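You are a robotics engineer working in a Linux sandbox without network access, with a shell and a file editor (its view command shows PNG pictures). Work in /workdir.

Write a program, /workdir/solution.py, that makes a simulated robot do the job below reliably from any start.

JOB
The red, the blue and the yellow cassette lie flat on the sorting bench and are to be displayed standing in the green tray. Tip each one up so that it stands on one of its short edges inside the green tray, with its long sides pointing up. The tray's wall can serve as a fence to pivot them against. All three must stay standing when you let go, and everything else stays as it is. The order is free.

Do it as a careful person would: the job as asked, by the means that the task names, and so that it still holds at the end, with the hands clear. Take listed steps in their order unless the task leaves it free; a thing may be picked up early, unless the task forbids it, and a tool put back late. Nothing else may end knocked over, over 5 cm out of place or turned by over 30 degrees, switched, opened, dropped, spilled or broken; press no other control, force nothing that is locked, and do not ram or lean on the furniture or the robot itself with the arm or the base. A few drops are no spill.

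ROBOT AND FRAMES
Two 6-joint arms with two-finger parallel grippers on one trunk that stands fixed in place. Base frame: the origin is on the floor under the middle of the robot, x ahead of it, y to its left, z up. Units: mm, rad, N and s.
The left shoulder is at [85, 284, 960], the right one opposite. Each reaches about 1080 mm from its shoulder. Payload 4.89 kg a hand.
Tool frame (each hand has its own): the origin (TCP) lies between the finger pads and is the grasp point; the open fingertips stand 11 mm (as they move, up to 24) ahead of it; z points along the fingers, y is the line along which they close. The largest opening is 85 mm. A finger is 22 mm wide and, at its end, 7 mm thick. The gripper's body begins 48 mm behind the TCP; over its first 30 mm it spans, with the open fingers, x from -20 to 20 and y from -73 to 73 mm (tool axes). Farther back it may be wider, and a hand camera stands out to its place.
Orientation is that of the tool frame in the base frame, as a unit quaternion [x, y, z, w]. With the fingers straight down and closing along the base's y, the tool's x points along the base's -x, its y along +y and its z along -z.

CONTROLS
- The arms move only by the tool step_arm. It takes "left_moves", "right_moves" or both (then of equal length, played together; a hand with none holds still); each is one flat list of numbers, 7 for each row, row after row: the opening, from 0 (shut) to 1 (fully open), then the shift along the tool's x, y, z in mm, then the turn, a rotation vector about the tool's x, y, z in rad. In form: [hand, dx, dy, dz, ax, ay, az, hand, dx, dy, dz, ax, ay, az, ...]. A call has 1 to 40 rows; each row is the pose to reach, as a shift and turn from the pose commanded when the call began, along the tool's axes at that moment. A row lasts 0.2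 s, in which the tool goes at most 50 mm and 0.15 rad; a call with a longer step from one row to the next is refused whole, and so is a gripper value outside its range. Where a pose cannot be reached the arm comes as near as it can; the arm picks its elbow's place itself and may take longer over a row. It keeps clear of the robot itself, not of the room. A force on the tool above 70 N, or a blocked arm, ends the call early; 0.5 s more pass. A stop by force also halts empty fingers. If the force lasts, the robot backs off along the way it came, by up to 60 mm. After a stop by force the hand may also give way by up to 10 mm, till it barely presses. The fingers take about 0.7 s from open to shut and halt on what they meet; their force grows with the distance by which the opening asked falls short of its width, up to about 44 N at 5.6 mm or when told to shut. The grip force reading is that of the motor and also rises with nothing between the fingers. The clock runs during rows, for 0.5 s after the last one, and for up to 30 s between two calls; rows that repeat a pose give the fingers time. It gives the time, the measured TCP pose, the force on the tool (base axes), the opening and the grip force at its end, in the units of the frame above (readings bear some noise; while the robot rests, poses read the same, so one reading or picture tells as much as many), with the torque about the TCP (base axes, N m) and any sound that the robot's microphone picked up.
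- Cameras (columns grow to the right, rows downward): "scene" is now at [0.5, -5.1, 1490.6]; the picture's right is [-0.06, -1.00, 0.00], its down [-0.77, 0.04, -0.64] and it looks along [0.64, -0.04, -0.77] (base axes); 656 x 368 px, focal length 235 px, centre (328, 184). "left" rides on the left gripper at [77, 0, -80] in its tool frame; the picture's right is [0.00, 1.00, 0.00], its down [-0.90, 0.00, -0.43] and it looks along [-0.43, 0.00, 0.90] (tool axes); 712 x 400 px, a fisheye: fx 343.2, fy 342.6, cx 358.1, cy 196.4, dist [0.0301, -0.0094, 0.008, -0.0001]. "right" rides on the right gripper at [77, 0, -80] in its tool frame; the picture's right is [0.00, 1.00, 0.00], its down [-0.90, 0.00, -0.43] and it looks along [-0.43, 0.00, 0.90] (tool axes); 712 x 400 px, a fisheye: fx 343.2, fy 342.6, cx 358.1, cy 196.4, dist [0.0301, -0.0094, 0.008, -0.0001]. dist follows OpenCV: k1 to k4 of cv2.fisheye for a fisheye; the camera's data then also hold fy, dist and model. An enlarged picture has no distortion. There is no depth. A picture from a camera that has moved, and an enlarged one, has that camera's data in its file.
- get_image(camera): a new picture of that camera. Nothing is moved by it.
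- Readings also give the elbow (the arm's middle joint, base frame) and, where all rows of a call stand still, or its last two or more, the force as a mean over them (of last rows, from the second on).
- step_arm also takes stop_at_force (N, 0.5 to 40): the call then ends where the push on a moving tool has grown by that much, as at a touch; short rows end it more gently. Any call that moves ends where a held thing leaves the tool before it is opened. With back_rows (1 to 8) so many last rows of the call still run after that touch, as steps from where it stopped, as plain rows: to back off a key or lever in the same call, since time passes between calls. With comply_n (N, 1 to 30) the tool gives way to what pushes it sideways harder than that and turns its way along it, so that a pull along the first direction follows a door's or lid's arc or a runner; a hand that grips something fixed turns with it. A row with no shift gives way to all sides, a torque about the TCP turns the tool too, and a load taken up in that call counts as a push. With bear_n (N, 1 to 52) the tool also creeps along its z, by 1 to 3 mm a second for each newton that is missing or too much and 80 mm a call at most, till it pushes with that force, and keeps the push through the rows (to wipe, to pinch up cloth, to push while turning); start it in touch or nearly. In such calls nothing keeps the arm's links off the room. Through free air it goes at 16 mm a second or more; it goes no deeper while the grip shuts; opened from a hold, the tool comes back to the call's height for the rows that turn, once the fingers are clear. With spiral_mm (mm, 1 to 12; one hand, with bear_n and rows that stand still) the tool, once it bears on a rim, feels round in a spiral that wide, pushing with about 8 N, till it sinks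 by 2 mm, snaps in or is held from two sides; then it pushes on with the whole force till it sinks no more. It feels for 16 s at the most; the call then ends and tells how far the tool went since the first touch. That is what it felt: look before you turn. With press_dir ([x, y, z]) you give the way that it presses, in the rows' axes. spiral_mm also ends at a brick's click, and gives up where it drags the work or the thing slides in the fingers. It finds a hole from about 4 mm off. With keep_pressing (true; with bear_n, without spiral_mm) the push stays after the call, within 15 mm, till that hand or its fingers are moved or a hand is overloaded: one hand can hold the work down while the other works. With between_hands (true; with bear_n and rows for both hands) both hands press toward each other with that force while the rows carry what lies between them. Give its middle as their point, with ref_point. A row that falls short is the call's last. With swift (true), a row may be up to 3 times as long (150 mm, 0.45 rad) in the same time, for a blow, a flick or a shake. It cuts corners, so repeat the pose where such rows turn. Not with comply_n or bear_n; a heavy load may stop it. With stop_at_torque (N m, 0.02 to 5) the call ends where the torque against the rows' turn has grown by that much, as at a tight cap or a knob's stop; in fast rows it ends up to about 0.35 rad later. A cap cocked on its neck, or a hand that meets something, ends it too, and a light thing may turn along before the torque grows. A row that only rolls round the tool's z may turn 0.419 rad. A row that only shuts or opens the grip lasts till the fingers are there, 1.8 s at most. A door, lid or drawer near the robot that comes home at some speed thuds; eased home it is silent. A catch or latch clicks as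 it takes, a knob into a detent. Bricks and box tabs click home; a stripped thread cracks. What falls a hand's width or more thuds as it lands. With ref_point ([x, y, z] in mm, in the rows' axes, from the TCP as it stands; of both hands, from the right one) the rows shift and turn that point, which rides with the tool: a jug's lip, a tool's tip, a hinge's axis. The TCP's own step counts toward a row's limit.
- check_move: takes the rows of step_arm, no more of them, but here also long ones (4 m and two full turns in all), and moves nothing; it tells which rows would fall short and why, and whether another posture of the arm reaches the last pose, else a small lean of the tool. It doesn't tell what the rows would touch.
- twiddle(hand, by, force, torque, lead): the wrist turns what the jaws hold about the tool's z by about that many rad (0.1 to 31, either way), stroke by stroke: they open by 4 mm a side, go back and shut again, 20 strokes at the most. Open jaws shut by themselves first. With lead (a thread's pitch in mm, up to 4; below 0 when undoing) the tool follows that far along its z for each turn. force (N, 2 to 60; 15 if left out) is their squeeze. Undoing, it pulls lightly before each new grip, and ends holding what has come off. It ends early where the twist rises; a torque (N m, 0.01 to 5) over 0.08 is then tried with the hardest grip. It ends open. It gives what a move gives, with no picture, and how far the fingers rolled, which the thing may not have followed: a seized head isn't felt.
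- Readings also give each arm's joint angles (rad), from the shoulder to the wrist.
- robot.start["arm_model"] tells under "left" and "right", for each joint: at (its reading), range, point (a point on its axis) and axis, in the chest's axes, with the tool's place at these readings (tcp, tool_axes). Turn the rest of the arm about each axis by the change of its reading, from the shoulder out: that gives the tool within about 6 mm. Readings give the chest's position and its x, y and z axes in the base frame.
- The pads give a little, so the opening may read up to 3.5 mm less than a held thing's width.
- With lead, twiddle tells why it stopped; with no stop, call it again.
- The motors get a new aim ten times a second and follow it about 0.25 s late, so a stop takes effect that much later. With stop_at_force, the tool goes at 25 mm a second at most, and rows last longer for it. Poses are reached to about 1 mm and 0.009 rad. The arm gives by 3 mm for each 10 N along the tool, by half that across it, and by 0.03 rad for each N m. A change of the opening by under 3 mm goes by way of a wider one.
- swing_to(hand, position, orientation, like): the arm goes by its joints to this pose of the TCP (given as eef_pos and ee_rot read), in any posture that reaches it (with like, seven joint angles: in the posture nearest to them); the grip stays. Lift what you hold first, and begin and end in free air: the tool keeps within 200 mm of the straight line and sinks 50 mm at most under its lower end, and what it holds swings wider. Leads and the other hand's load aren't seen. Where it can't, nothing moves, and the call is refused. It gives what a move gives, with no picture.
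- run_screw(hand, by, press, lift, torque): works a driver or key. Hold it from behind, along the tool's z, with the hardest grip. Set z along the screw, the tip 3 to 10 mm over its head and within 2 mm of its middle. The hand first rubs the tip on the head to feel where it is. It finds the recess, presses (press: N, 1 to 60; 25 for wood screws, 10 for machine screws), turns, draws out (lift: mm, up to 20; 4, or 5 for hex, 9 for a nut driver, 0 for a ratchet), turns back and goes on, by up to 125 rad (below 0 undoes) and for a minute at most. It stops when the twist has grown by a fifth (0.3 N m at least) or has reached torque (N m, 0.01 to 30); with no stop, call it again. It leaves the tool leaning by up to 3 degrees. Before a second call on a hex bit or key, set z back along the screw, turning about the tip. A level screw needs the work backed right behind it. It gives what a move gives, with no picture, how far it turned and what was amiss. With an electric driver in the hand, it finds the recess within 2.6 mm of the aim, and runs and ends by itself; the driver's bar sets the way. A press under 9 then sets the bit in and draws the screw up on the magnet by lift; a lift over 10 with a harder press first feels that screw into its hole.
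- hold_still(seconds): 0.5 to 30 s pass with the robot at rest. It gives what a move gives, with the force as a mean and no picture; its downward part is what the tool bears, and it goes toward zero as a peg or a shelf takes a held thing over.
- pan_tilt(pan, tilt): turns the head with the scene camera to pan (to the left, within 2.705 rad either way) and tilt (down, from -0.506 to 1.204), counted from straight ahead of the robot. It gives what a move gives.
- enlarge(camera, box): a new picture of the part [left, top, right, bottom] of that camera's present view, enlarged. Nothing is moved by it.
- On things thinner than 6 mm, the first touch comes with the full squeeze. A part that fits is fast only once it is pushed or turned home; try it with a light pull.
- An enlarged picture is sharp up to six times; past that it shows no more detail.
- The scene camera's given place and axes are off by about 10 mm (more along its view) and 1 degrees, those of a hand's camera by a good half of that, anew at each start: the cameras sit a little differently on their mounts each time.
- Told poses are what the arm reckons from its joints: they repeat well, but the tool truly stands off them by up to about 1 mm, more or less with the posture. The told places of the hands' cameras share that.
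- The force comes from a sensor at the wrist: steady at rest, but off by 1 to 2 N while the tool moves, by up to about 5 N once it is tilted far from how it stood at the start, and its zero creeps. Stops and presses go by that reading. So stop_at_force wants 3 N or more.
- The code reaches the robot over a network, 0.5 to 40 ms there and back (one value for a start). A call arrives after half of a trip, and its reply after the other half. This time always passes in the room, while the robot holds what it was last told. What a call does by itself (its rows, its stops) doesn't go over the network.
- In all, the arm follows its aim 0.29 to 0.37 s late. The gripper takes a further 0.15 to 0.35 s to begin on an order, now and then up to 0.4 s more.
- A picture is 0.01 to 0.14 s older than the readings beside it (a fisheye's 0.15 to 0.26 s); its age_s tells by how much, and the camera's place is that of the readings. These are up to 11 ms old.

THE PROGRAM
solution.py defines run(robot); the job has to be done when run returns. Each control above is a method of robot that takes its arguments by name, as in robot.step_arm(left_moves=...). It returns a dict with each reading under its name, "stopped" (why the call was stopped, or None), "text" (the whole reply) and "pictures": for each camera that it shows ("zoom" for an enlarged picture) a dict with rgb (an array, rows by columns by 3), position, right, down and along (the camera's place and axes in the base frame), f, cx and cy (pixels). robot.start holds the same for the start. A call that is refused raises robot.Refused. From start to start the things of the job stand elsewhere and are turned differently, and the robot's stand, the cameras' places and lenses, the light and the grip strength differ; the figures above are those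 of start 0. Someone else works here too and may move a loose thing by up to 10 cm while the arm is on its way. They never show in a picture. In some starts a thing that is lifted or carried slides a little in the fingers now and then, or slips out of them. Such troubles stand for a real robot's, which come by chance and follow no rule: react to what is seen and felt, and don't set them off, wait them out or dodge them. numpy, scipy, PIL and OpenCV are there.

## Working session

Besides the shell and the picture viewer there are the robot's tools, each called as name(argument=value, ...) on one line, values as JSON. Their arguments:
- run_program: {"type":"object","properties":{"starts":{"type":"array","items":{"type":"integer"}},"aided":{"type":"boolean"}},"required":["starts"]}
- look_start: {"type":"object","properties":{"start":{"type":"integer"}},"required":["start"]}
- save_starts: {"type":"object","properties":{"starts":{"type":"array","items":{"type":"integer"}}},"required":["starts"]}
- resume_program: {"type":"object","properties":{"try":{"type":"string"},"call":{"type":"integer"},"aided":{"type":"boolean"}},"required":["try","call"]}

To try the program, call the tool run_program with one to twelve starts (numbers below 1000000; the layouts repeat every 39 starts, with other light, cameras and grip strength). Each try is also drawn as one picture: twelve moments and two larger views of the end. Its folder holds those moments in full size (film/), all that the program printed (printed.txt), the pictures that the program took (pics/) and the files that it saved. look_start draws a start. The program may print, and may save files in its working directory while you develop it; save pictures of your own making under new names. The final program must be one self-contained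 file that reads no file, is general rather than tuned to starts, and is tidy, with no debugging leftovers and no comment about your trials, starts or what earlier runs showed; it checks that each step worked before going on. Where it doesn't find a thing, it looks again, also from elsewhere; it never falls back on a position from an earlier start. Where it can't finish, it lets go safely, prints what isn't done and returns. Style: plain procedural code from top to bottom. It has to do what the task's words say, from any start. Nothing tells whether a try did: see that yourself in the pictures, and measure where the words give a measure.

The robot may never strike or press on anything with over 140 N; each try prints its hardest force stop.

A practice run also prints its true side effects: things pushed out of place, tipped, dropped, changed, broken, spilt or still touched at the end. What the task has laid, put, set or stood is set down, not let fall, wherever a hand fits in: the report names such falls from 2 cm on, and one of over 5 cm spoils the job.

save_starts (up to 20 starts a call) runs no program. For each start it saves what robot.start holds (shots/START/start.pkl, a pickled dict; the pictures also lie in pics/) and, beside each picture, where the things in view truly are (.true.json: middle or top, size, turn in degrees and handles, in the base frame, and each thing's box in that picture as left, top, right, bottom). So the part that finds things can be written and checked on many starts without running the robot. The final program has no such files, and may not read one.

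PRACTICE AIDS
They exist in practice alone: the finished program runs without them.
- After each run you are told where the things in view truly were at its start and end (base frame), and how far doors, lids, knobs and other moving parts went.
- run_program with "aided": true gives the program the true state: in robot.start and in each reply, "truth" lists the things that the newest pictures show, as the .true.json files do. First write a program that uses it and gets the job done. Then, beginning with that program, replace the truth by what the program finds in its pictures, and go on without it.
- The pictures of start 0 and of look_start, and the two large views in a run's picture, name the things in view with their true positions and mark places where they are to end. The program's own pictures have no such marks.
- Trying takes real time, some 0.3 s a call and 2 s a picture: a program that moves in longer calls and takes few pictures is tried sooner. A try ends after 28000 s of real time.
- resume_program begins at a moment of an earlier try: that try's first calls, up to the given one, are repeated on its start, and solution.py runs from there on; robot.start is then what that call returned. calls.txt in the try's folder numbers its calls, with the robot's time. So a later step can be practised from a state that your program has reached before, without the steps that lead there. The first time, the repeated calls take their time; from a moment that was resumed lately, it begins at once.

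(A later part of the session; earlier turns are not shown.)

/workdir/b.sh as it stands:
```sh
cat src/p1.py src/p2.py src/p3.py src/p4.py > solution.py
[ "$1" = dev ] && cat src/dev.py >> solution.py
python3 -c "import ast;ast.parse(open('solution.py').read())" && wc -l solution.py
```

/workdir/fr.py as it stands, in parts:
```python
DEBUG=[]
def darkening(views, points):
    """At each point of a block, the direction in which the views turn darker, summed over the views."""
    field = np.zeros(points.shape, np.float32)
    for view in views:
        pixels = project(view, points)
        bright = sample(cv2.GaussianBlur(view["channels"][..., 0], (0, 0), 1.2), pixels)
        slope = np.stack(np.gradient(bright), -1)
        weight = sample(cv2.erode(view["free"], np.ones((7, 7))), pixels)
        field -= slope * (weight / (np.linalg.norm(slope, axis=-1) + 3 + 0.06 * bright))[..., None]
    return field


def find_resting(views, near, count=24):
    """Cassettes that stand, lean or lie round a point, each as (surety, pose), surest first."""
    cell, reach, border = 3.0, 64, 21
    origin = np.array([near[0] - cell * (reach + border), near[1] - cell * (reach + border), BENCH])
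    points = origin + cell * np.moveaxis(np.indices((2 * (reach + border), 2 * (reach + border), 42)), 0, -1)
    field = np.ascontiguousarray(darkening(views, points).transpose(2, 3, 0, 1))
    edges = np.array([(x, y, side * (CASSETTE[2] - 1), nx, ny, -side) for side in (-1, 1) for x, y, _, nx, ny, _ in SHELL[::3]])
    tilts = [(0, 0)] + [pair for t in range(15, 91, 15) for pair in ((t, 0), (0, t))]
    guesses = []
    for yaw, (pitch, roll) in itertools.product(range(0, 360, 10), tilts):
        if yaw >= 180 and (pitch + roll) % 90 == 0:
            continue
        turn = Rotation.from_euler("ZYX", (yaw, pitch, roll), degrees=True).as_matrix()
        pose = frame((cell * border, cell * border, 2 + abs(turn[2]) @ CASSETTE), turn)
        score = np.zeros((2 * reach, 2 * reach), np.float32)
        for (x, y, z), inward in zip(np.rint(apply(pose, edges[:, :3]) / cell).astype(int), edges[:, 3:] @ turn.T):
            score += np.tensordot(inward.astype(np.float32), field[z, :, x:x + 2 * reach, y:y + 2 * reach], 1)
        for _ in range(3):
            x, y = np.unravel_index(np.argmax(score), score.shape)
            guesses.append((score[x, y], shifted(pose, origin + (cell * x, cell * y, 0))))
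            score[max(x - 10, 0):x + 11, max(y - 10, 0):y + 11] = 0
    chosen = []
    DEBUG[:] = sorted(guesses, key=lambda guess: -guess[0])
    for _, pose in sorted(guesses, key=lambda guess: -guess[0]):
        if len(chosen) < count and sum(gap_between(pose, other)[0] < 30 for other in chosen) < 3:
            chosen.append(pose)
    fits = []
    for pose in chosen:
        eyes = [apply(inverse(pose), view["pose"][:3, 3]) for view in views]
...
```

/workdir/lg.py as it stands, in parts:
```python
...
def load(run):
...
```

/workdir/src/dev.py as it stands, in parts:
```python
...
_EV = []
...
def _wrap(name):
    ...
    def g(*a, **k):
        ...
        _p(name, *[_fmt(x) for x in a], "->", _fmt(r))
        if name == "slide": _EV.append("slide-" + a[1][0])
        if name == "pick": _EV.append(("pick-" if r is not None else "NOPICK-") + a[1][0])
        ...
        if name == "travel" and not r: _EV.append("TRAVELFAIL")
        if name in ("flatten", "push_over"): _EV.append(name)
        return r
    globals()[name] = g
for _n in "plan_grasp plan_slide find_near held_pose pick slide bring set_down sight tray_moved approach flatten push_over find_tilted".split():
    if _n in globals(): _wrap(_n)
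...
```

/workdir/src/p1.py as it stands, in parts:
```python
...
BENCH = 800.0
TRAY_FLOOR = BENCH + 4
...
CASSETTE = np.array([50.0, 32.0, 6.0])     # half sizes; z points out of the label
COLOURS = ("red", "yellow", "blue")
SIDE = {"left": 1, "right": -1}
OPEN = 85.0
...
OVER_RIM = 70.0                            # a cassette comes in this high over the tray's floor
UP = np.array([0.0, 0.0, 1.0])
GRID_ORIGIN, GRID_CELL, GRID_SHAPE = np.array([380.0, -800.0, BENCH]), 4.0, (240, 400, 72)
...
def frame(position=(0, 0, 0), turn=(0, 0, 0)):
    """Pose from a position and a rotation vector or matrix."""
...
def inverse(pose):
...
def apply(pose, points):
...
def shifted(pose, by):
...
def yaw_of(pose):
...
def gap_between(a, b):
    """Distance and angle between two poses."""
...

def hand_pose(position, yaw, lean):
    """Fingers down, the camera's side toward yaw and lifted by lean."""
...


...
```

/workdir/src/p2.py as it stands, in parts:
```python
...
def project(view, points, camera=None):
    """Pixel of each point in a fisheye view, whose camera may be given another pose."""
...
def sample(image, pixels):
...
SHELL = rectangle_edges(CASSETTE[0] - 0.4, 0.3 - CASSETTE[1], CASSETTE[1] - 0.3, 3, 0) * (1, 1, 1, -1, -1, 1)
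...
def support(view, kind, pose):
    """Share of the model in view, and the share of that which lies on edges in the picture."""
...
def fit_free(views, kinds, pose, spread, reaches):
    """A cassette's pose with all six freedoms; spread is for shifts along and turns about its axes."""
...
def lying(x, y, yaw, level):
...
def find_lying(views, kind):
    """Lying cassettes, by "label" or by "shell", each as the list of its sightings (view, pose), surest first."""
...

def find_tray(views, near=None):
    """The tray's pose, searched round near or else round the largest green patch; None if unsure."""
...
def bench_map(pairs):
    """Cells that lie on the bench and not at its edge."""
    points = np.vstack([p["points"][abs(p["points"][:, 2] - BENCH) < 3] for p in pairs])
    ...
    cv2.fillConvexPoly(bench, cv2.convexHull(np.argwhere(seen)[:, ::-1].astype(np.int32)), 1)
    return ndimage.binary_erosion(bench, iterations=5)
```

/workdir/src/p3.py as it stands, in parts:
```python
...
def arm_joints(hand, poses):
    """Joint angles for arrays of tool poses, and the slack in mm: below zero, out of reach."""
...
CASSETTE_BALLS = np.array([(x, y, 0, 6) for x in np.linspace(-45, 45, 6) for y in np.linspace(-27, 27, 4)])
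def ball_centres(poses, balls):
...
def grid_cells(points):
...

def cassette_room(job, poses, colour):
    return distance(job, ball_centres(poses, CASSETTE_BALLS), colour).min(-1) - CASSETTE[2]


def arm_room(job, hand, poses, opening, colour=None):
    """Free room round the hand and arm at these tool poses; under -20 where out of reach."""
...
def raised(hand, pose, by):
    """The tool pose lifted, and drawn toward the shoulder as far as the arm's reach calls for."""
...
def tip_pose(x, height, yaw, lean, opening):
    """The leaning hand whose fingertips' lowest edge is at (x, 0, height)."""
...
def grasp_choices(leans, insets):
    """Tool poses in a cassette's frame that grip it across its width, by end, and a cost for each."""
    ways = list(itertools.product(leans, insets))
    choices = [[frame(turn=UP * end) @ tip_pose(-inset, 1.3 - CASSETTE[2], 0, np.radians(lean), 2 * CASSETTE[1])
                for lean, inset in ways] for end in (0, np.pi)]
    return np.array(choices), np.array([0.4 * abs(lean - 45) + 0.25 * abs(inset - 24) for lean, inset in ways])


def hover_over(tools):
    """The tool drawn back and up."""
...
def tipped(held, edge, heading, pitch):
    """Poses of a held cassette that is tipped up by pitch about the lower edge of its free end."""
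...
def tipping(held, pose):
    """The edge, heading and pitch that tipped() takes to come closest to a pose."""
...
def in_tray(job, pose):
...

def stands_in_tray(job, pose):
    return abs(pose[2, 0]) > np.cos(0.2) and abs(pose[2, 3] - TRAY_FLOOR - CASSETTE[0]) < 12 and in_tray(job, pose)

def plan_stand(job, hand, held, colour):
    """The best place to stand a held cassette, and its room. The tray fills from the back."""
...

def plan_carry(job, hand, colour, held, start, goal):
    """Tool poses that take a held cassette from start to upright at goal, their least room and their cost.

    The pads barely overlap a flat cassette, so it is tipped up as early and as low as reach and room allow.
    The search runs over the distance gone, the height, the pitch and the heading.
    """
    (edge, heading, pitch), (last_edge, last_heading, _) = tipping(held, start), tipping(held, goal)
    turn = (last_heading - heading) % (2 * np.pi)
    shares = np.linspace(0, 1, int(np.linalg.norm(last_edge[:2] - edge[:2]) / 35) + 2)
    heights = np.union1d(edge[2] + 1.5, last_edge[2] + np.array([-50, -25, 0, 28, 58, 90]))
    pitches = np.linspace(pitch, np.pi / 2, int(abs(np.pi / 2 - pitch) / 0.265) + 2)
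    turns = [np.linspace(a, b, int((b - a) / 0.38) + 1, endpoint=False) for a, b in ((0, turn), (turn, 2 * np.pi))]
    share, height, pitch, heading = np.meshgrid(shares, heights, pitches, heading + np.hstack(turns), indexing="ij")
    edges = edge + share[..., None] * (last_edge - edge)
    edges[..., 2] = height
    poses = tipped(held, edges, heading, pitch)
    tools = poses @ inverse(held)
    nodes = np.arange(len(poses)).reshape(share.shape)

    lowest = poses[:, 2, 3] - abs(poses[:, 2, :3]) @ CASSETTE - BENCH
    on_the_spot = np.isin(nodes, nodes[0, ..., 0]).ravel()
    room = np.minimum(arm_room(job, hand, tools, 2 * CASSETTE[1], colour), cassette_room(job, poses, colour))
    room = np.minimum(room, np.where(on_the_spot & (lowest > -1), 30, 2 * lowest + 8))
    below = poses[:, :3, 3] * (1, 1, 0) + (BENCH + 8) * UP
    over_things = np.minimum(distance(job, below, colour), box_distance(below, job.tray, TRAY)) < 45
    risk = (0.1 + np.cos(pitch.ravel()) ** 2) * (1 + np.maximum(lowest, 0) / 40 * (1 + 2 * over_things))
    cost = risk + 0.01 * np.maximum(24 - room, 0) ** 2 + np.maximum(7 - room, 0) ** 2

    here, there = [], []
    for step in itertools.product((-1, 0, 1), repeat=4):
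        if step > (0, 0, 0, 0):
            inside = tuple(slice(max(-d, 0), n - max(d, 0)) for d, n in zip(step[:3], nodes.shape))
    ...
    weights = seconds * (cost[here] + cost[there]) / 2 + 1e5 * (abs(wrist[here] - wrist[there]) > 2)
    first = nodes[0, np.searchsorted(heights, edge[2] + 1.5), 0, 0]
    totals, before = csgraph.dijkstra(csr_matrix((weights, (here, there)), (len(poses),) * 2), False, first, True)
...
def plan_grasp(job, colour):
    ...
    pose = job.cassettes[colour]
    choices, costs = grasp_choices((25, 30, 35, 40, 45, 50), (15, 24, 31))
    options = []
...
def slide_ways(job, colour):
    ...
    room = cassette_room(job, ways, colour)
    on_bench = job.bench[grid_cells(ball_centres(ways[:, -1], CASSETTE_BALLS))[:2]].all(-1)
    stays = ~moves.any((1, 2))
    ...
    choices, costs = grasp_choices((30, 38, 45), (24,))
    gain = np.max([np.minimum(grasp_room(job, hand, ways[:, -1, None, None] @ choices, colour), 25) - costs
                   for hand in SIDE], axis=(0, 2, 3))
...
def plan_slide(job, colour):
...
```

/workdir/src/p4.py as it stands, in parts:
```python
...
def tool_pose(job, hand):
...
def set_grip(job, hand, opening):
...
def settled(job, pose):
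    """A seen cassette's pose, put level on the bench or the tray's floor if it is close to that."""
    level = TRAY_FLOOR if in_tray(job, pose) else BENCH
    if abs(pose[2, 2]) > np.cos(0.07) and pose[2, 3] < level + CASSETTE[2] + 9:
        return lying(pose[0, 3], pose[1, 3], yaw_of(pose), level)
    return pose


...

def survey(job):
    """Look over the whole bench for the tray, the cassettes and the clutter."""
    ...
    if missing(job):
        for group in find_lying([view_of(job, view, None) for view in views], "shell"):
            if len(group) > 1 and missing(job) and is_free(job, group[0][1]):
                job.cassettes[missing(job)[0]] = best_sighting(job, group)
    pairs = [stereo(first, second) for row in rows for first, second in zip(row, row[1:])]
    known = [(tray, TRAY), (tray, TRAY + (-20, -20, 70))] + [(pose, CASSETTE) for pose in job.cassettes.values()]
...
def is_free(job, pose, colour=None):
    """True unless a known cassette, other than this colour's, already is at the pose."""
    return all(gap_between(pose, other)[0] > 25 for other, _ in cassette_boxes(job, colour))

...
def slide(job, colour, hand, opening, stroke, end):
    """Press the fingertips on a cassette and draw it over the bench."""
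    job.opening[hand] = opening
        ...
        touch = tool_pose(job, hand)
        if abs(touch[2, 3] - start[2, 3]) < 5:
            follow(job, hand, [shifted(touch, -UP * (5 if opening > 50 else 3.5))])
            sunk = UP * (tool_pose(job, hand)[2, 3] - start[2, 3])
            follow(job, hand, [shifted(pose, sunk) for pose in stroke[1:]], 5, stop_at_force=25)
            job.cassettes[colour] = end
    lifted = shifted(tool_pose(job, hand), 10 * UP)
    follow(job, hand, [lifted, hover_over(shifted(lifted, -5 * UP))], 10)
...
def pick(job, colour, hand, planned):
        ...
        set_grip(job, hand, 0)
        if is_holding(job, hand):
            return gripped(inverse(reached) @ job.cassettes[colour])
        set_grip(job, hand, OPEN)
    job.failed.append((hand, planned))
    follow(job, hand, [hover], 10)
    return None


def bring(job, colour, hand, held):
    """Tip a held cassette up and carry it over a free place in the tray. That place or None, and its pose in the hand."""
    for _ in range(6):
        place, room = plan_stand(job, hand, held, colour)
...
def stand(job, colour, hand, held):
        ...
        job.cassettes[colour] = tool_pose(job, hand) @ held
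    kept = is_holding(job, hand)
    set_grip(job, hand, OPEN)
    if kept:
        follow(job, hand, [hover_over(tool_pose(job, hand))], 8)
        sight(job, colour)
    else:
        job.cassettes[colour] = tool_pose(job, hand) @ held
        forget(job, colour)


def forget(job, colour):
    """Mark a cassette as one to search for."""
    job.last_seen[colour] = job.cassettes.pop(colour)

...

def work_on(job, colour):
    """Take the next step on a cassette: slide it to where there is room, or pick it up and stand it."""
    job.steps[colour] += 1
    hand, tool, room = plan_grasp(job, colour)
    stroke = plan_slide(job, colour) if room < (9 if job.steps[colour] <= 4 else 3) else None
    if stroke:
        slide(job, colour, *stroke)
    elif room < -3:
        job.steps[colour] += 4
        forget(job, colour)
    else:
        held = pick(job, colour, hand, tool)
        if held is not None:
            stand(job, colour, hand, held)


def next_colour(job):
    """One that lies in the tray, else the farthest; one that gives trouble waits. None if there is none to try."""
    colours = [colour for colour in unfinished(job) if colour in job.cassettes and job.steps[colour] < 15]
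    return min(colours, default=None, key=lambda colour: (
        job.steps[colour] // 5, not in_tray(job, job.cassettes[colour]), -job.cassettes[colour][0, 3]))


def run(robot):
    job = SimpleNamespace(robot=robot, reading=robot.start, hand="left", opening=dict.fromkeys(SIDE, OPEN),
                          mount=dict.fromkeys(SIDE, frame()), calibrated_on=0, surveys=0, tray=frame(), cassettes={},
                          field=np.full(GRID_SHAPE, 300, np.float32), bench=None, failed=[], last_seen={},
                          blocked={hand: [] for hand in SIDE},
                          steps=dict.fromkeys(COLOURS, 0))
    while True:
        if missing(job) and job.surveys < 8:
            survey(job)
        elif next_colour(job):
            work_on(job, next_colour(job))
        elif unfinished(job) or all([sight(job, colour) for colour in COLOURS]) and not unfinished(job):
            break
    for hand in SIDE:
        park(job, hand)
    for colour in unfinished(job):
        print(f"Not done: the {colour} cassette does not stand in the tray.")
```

```bash
cd /workdir && cp -r src src_old2 && python3 - <<'E'
import re
def sub(f, a, b):
    s=open(f).read()
    assert s.count(a)==1,(f,a,s.count(a))
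    open(f,'w').write(s.replace(a,b))

# ---- p2
sub('src/p2.py','''def find_tray(views, near=None):''','''def darkening(views, points):
    """At each point of a block, the direction in which the views turn darker, summed over the views."""
    field = np.zeros(points.shape, np.float32)
    for view in views:
        pixels = project(view, points)
        bright = sample(cv2.GaussianBlur(view["channels"][..., 0], (0, 0), 1.2), pixels)
        slope = np.stack(np.gradient(bright), -1)
        weight = sample(cv2.erode(view["free"], np.ones((7, 7))), pixels)
        field -= slope * (weight / (np.linalg.norm(slope, axis=-1) + 3 + 0.06 * bright))[..., None]
    return field


def match_block(views, near):
    """Poses round a point in which a cassette might rest, lying, leaning or standing; the likeliest first."""
    cell, size, border = 3.0, 128, 21
    origin = np.array([*(near[:2] - cell * (size / 2 + border)), BENCH])
    points = origin + cell * np.moveaxis(np.indices((size + 2 * border, size + 2 * border, 42)), 0, -1)
    field = np.ascontiguousarray(darkening(views, points).transpose(2, 3, 0, 1))
    edges = np.array([(x, y, side * (CASSETTE[2] - 1), nx, ny, -side)
                      for side in (-1, 1) for x, y, _, nx, ny, _ in SHELL[::3]])
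    tilts = [(0, 0)] + [pair for tilt in range(15, 91, 15) for pair in ((tilt, 0), (0, tilt))]
    guesses = []
    for yaw, (pitch, roll) in itertools.product(range(0, 360, 10), tilts):
        if yaw >= 180 and (pitch + roll) % 90 == 0:
            continue
        turn = Rotation.from_euler("ZYX", (yaw, pitch, roll), degrees=True).as_matrix()
        pose = frame((cell * border, cell * border, 2 + abs(turn[2]) @ CASSETTE), turn)
        score = np.zeros((size, size), np.float32)
        for (x, y, z), darker in zip(np.rint(apply(pose, edges[:, :3]) / cell).astype(int), edges[:, 3:] @ turn.T):
            score += np.tensordot(darker.astype(np.float32), field[z, :, x:x + size, y:y + size], 1)
        for _ in range(3):
            x, y = np.unravel_index(np.argmax(score), score.shape)
            guesses.append((score[x, y], shifted(pose, origin + (cell * x, cell * y, 0))))
            score[max(x - 10, 0):x + 11, max(y - 10, 0):y + 11] = 0
    return [pose for _, pose in sorted(guesses, key=lambda guess: -guess[0])]


def find_resting(views, near, taken):
    """The pose of a cassette that rests in any way round a point, other than at the taken poses; or None."""
    tried, fits = [], [(0.72, None)]
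    for pose in match_block(views, near):
        if len(tried) == 24:
            break
        if is_near(pose, taken, 25) or is_near(pose, tried, 30) > 2:
            continue
        tried.append(pose)
        eyes = [apply(inverse(pose), view["pose"][:3, 3]) for view in views]
        good = [view for view, eye in zip(views, eyes) if np.linalg.norm(eye) < min(520, 4 * abs(eye[2]))
                and support(view, "shell", pose)[0] > 0.5]
        if len(good) > 2:
            pose = fit_free(good, ["shell"], pose, (8, 8, 8, 0.15, 0.15, 0.15), (8, 6, 4, 3, 2))
            if not is_near(pose, taken, 25):
                fits.append((np.mean(sorted(support(view, "shell", pose)[1] for view in good)[-3:]), pose))
    return max(fits, key=lambda fit: fit[0])[1]


def find_tray(views, near=None):''')
sub('src/p2.py','''    """Cells that lie on the bench and not at its edge."""''','''    """How far each cell lies within the bench's edge."""''')
sub('src/p2.py','''    return ndimage.binary_erosion(bench, iterations=5)''','''    return ndimage.distance_transform_edt(bench) * GRID_CELL''')
sub('src/p1.py','''def hand_pose(position, yaw, lean):''','''def is_near(pose, others, reach):
    """How many of the other poses lie within reach."""
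    return sum(np.linalg.norm(other[:3, 3] - pose[:3, 3]) < reach for other in others)


def hand_pose(position, yaw, lean):''')

# ---- p3
sub('src/p3.py','''def cassette_room(job, poses, colour):''','''def bench_margin(job, points):
    return job.bench[grid_cells(points)[:2]]


def cassette_room(job, poses, colour):''')
sub('src/p3.py','''    """Tool poses in a cassette's frame that grip it across its width, by end, and a cost for each."""
    ways = list(itertools.product(leans, insets))
    choices = [[frame(turn=UP * end) @ tip_pose(-inset, 1.3 - CASSETTE[2], 0, np.radians(lean), 2 * CASSETTE[1])
                for lean, inset in ways] for end in (0, np.pi)]
    return np.array(choices), np.array([0.4 * abs(lean - 45) + 0.25 * abs(inset - 24) for lean, inset in ways])
''','''    """Tool poses in a cassette's frame that grip it across its width, by face and end, and a cost for each."""
    ways = list(itertools.product(leans, insets))
    tools = [tip_pose(-inset, 1.3 - CASSETTE[2], 0, np.radians(lean), 2 * CASSETTE[1]) for lean, inset in ways]
    choices = [np.diag([end, end * face, face, 1]) @ tools for face in (1, -1) for end in (1, -1)]
    return np.array(choices), np.array([0.4 * abs(lean - 45) + 0.25 * abs(inset - 24) for lean, inset in ways])
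''')
s=open('src/p3.py').read()
a=s.index('def plan_carry'); b=s.index('    tools = poses @ inverse(held)\n    nodes')
s=s[:a]+'''def plan_carry(job, hand, colour, held, start, goal):
    """Tool poses that take a held cassette from start to upright at goal, their least room and their cost.

    It goes straight or, from near the bench's edge, first draws away from that.
    """
    first, last = tipping(held, start)[0], tipping(held, goal)[0]
    tracks = [[first, last]]
    if bench_margin(job, first) < 80:
        ring = first + [(60 * np.cos(a), 60 * np.sin(a), 0) for a in np.radians(np.arange(0, 360, 15))]
        tracks.append([first, ring[np.argmax(bench_margin(job, ring))], last])
    return min((carry_along(job, hand, colour, held, start, goal, track) for track in tracks), key=lambda plan: plan[2])


def carry_along(job, hand, colour, held, start, goal, track):
    """The carry in which the cassette's lower edge keeps over a track of straight legs.

    The pads barely overlap a flat cassette, so it is tipped up as early and as low as reach and room allow.
    The search runs over the distance gone, the height, the pitch and the heading.
    """
    (edge, heading, pitch), (last_edge, last_heading, _) = tipping(held, start), tipping(held, goal)
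    turn = (last_heading - heading) % (2 * np.pi)
    legs = [np.linspace(a, b, int(np.linalg.norm((b - a)[:2]) / 35) + 2)[1:] for a, b in zip(track, track[1:])]
    spots = np.vstack([edge, *legs])
    lifted = edge[2] + 1.5 + CASSETTE[1] * abs(start[2, 1])
    heights = np.union1d(lifted, last_edge[2] + np.array([-50, -25, 0, 28, 58, 90]))
    pitches = np.linspace(pitch, np.pi / 2, int(abs(np.pi / 2 - pitch) / 0.265) + 2)
    turns = [np.linspace(a, b, int((b - a) / 0.38) + 1, endpoint=False) for a, b in ((0, turn), (turn, 2 * np.pi))]
    headings = heading + np.hstack(turns)
    spot, height, pitch, heading = np.meshgrid(range(len(spots)), heights, pitches, headings, indexing="ij")
    poses = tipped(held, np.concatenate([spots[spot, :2], height[..., None]], -1), heading, pitch)
'''+s[b:]
open('src/p3.py','w').write(s)
sub('src/p3.py','reshape(share.shape)','reshape(spot.shape)')
sub('src/p3.py','''    cost = risk + 0.01 *''','''    risk += 2.5 * np.maximum(1 - bench_margin(job, below) / 90, 0)
    cost = risk + 0.01 *''')
sub('src/p3.py','np.searchsorted(heights, edge[2] + 1.5)','np.searchsorted(heights, lifted)')
sub('src/p3.py','grasp_choices((25, 30, 35, 40, 45, 50), (15, 24, 31))','grasp_choices((25, 30, 35, 40, 45, 50, 65, 80), (15, 24, 31))')
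sub('src/p3.py','''    on_bench = job.bench[grid_cells(ball_centres(ways[:, -1], CASSETTE_BALLS))[:2]].all(-1)''','''    on_bench = bench_margin(job, ball_centres(ways[:, -1], CASSETTE_BALLS)).min(-1) > 20''')
sub('src/p3.py','ways[:, -1, None, None] @ choices, colour)','ways[:, -1, None, None] @ choices[:2], colour)')
sub('src/p3.py','''def stands_in_tray(job, pose):''','''def level_under(job, pose):
    return TRAY_FLOOR if in_tray(job, pose) else BENCH


def is_flat(job, pose):
    return abs(pose[2, 2]) > np.cos(0.07) and pose[2, 3] < level_under(job, pose) + CASSETTE[2] + 9


def stands_in_tray(job, pose):''')
open('src/p3.py','a').write('''


def plan_topple(job, colour):
    """A stroke of the shut fingers that draws a leaning or standing cassette down flat; told like a slide."""
    pose = job.cassettes[colour]
    axis = np.argmax(abs(pose[2, :3]))
    top = pose[:3, 3] + np.sign(pose[2, axis]) * CASSETTE[axis] * pose[:3, axis]
    presses = np.array([frame(top) @ tip_pose(0, 0, yaw, lean, 0)
                        for yaw in np.radians(np.arange(0, 360, 15)) for lean in (-0.4, -0.15, 0.15, 0.4)])
    best, best_score = None, -np.inf
    for face in (pose, pose @ frame(turn=(np.pi, 0, 0))):
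        if face[2, 2] < -0.12:
            continue
        downhill = face[:3, 2] * (1, 1, 0) / (np.linalg.norm(face[:2, 2]) + 1e-9)
        flat = frame(turn=np.cross(UP, downhill) * -np.arccos(np.clip(face[2, 2], -1, 1))) @ face
        end = lying(*(face[:3, 3] + 40 * downhill)[:2], yaw_of(flat), level_under(job, pose))
        strokes = np.array([presses, shifted(presses, 40 * downhill)])
        sunk = shifted(strokes[1], (max(end[2, 3] + CASSETTE[2], top[2] - 45) - top[2]) * UP)
        landing = min(cassette_room(job, end, colour), bench_margin(job, end[:3, 3]) - 70, 25)
        for hand in SIDE:
            room = arm_room(job, hand, np.array([*strokes, sunk, hover_over(presses)]), 0, colour).min(0)
            k = np.argmax(np.minimum(room, 22) + 10 * abs(presses[:, 2, 2]))
            if room[k] > 3 and min(room[k], 22) + landing > best_score:
                best, best_score = (hand, 0, strokes[:, k], end), min(room[k], 22) + landing
    return best
''')

# ---- p4
sub('src/p4.py','''        short = re.search(r"fall short: row (\\d+)", job.robot.check_move(**moves)["text"])
        if short:
            job.blocked[hand].append(arm_joints(hand, now[min(int(short[1]), len(now)) - 1])[0])
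            return False
        job.reading = job.robot.step_arm(**moves, **guard)
''','''        try:
            short = re.search(r"fall short: row (\\d+)", job.robot.check_move(**moves)["text"])
            if short:
                job.blocked[hand].append(arm_joints(hand, now[min(int(short[1]), len(now)) - 1])[0])
                return False
            job.reading = job.robot.step_arm(**moves, **guard)
        except job.robot.Refused:
            return False
''')
sub('src/p4.py','''    level = TRAY_FLOOR if in_tray(job, pose) else BENCH
    if abs(pose[2, 2]) > np.cos(0.07) and pose[2, 3] < level + CASSETTE[2] + 9:
        return lying(pose[0, 3], pose[1, 3], yaw_of(pose), level)
    return pose
''','''    return lying(*pose[:2, 3], yaw_of(pose), level_under(job, pose)) if is_flat(job, pose) else pose
''')
sub('src/p4.py','''        for group in find_lying([view_of(job, view, None) for view in views], "shell"):
            if len(group) > 1 and missing(job) and is_free(job, group[0][1]):
                job.cassettes[missing(job)[0]] = best_sighting(job, group)
''','''        find_unlabelled(job, [view_of(job, view, None) for view in views])
''')
sub('src/p4.py','''def survey(job):''','''def find_unlabelled(job, views):
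    """Search for missing cassettes by their outline: lying anywhere, or resting in any way where one was lost."""
    for group in find_lying(views, "shell"):
        if len(group) > 1 and missing(job) and is_free(job, group[0][1]):
            job.cassettes[missing(job)[0]] = best_sighting(job, group)
    for lost in job.lost_at[::-1][:3]:
        pose = find_resting(views, lost[:3, 3], job.cassettes.values()) if missing(job) else None
        if pose is not None:
            job.cassettes[missing(job)[0]] = settled(job, pose)


def survey(job):''')
sub('src/p4.py','''    return all(gap_between(pose, other)[0] > 25 for other, _ in cassette_boxes(job, colour))''','''    return not is_near(pose, [other for other, _ in cassette_boxes(job, colour)], 25)''')
sub('src/p4.py','''        if abs(touch[2, 3] - start[2, 3]) < 5:
            follow(job, hand, [shifted(touch, -UP * (5 if opening > 50 else 3.5))])
            sunk = UP * (tool_pose(job, hand)[2, 3] - start[2, 3])
            follow(job, hand, [shifted(pose, sunk) for pose in stroke[1:]], 5, stop_at_force=25)
            job.cassettes[colour] = end
''','''        if not is_flat(job, job.cassettes[colour]):
            follow(job, hand, [shifted(touch, (stroke[-1] - stroke[0])[:3, 3])], 2.5, bear_n=5)
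            job.cassettes[colour] = end
        elif abs(touch[2, 3] - start[2, 3]) < 5:
            follow(job, hand, [shifted(touch, -UP * (5 if opening > 50 else 3.5))])
            sunk = UP * (tool_pose(job, hand)[2, 3] - start[2, 3])
            follow(job, hand, [shifted(pose, sunk) for pose in stroke[1:]], 5, stop_at_force=25)
            job.cassettes[colour] = end
''')
sub('src/p4.py','''    """Press the fingertips on a cassette and draw it over the bench."""''','''    """Press the fingertips on a cassette and draw it over the bench; one that isn't flat is followed down."""''')
sub('src/p4.py','''    kept = is_holding(job, hand)
    set_grip(job, hand, OPEN)
    if kept:
        follow(job, hand, [hover_over(tool_pose(job, hand))], 8)
        sight(job, colour)
    else:
        job.cassettes[colour] = tool_pose(job, hand) @ held
        forget(job, colour)
''','''    if is_holding(job, hand):
        job.fallen.discard(colour)
        set_grip(job, hand, OPEN)
        follow(job, hand, [hover_over(tool_pose(job, hand))], 8)
        sight(job, colour)
    else:
        job.fallen.add(colour)
        job.cassettes[colour] = tool_pose(job, hand) @ held
        forget(job, colour)
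        travel(job, hand, raised(hand, tool_pose(job, hand), 80))
''')
sub('src/p4.py','''    job.last_seen[colour] = job.cassettes.pop(colour)''','''    job.lost_at.append(job.cassettes.pop(colour))''')
s=open('src/p4.py').read()
a=s.index('def work_on')
s=s[:a]+'''def work_on(job, colour):
    """Take the next step on a cassette: draw it to where it can be gripped, or pick it up and stand it."""
    job.steps[colour] += 1
    pose, stroke = job.cassettes[colour], None
    hand, tool, room = plan_grasp(job, colour)
    if stands_in_tray(job, pose) and (room < 6 or job.steps[colour] > 8):
        job.fallen.discard(colour)
        return
    if is_flat(job, pose) and room < (9 if job.steps[colour] <= 4 else 3):
        stroke = plan_slide(job, colour)
    elif not is_flat(job, pose) and (room < 3 or abs(pose[2, 1]) > 0.2):
        stroke = plan_topple(job, colour)
    if stroke:
        slide(job, colour, *stroke)
    elif room < -3:
        job.steps[colour] += 4
        forget(job, colour)
    else:
        held = pick(job, colour, hand, tool)
        if held is not None:
            stand(job, colour, hand, held)


def next_colour(job):
    """One that is in the tray, else the farthest; one that gives trouble waits. None if there is none to try.

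    One that fell and happens to stand in the tray is also taken up again and set down properly.
    """
    colours = [colour for colour in job.cassettes if colour in {*unfinished(job), *job.fallen} and job.steps[colour] < 15]
    return min(colours, default=None, key=lambda colour: (
        job.steps[colour] // 5, not in_tray(job, job.cassettes[colour]), -job.cassettes[colour][0, 3]))


def new_job(robot):
    return SimpleNamespace(
        robot=robot, reading=robot.start, hand="left", opening=dict.fromkeys(SIDE, OPEN),
        mount=dict.fromkeys(SIDE, frame()), calibrated_on=0, surveys=0,
        tray=frame(), cassettes={}, field=np.full(GRID_SHAPE, 300, np.float32), bench=None,
        steps=dict.fromkeys(COLOURS, 0), failed=[], blocked={hand: [] for hand in SIDE}, lost_at=[], fallen=set())


def run(robot):
    job = new_job(robot)
    while True:
        if missing(job) and job.surveys < 8:
            survey(job)
        elif next_colour(job):
            work_on(job, next_colour(job))
        elif unfinished(job) or all([sight(job, colour) for colour in COLOURS]) and not unfinished(job):
            break
    for hand in SIDE:
        park(job, hand)
    for colour in unfinished(job):
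        print(f"Not done: the {colour} cassette does not stand in the tray.")
'''
open('src/p4.py','w').write(s)
sub('src/dev.py','flatten push_over find_tilted','plan_topple find_resting')
sub('src/dev.py','''if name == "slide": _EV.append("slide-" + a[1][0])''','''if name == "slide": _EV.append(("slide-" if a[3] else "TOPPLE-") + a[1][0])
        if name == "find_resting": _EV.append("resting" if r is not None else "norest")''')
sub('src/dev.py','''        if name in ("flatten", "push_over"): _EV.append(name)\n''','')
E
sed -i 's/^def plan_topple/def plan_topple/' src/p3.py; grep -n -B4 'def plan_topple' src/p3.py; head -3 src/p4.py | cat -A | head -4; sh b.sh dev
cat > t23.py <<'E'
from lg import *
for run in sys.argv[1:]:
    L=load(run); job=L['job']; print(run)
    job.bench=ndimage.distance_transform_edt(job.bench)*4+20*job.bench
    job.blocked={h:[] for h in SIDE}
    for c in sorted(job.cassettes,key=lambda c:-job.cassettes[c][0,3]):
        t=time.time();hand,tool,room=plan_grasp(job,c)
        p=job.cassettes[c]
        print('  ',c[0],p[:2,3].round(),round(np.degrees(yaw_of(p))),'m',bench_margin(job,p[:3,3]).round(),hand[0],'lean',round(np.degrees(np.arcsin(tool[2,0]))),'yaw',round(np.degrees(yaw_of(tool))),'room',round(room,1),'t',round(time.time()-t,1),end=' ')
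        held=inverse(tool)@job.cassettes[c]
        pl,r=plan_stand(job,hand,held,c)
        W,rm,cost=plan_carry(job,hand,c,held,job.cassettes[c],shifted(pl,OVER_RIM*UP)); job.cassettes[c]=pl
        print('cost',round(cost,1),'room',round(rm),' '.join(f"{np.degrees(tipping(held,w@held)[2]):.0f}/{tipping(held,w@held)[0][2]-800:.0f}/{bench_margin(job,(w@held)[:3,3]):.0f}" for w in W[:11]),len(W))
E
python3 t23.py 018_start12 018_start13
```

```text
384-    return best
385-
386-
387-
388:def plan_topple(job, colour):
$
$
# ---------------------------------------------------------------- moves$
1437 solution.py
018_start12
   y [ 825. -152.] 143 m 228.0 r lean 45 yaw -37 room 26.0 t 0.6 cost 3.9 room 23 -0/2/228 15/24/232 30/24/236 45/24/244 60/24/244 75/24/248 90/24/248 90/24/236 90/24/236 90/24/232 90/24/232 18
   b [ 660. -146.] 102 m 64.0 r lean 45 yaw 102 room 25.9 t 2.9 cost 3.4 room 22 -0/2/64 15/24/92 30/24/92 45/24/92 60/24/116 75/24/116 90/24/112 90/24/108 90/24/112 90/49/116 90/74/116 14
   r [638. 356.] -173 m 52.0 l lean 45 yaw -173 room 26.0 t 0.9 cost 4.2 room 23 -0/2/52 15/24/76 30/24/100 45/24/96 60/24/88 75/49/72 90/74/64 90/74/72 90/74/76 90/74/80 10
018_start13
   y [955. -47.] -163 m 360.0 l lean 40 yaw 17 room 8.3 t 0.4 cost 11.1 room 14 -0/2/360 15/24/340 15/49/320 30/49/304 30/49/280 45/49/272 60/74/266 75/74/296 90/74/320 90/49/340 90/24/336 17
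   b [ 674. -228.] 32 m 77.0 r lean 45 yaw 32 room 27.0 t 1.8 cost 3.0 room 23 -0/2/77 15/2/77 30/2/86 45/2/96 60/2/104 75/2/116 90/24/124 90/24/124 90/24/120 90/24/124 90/24/128 18
   r [641. 366.] 98 m 48.0 l lean 45 yaw -82 room 27.0 t 0.8 cost 3.8 room 23 0/2/48 15/24/80 30/24/112 45/24/112 60/24/112 75/24/116 90/24/116 90/24/112 90/24/112 90/24/112 90/49/112 16
```

```bash
cd /workdir && python3 - <<'E'
s=open('src/p3.py').read().replace('\n\n\n\ndef plan_topple','\n\n\ndef plan_topple'); open('src/p3.py','w').write(s)
E
sh b.sh dev
```

```text
1436 solution.py
```

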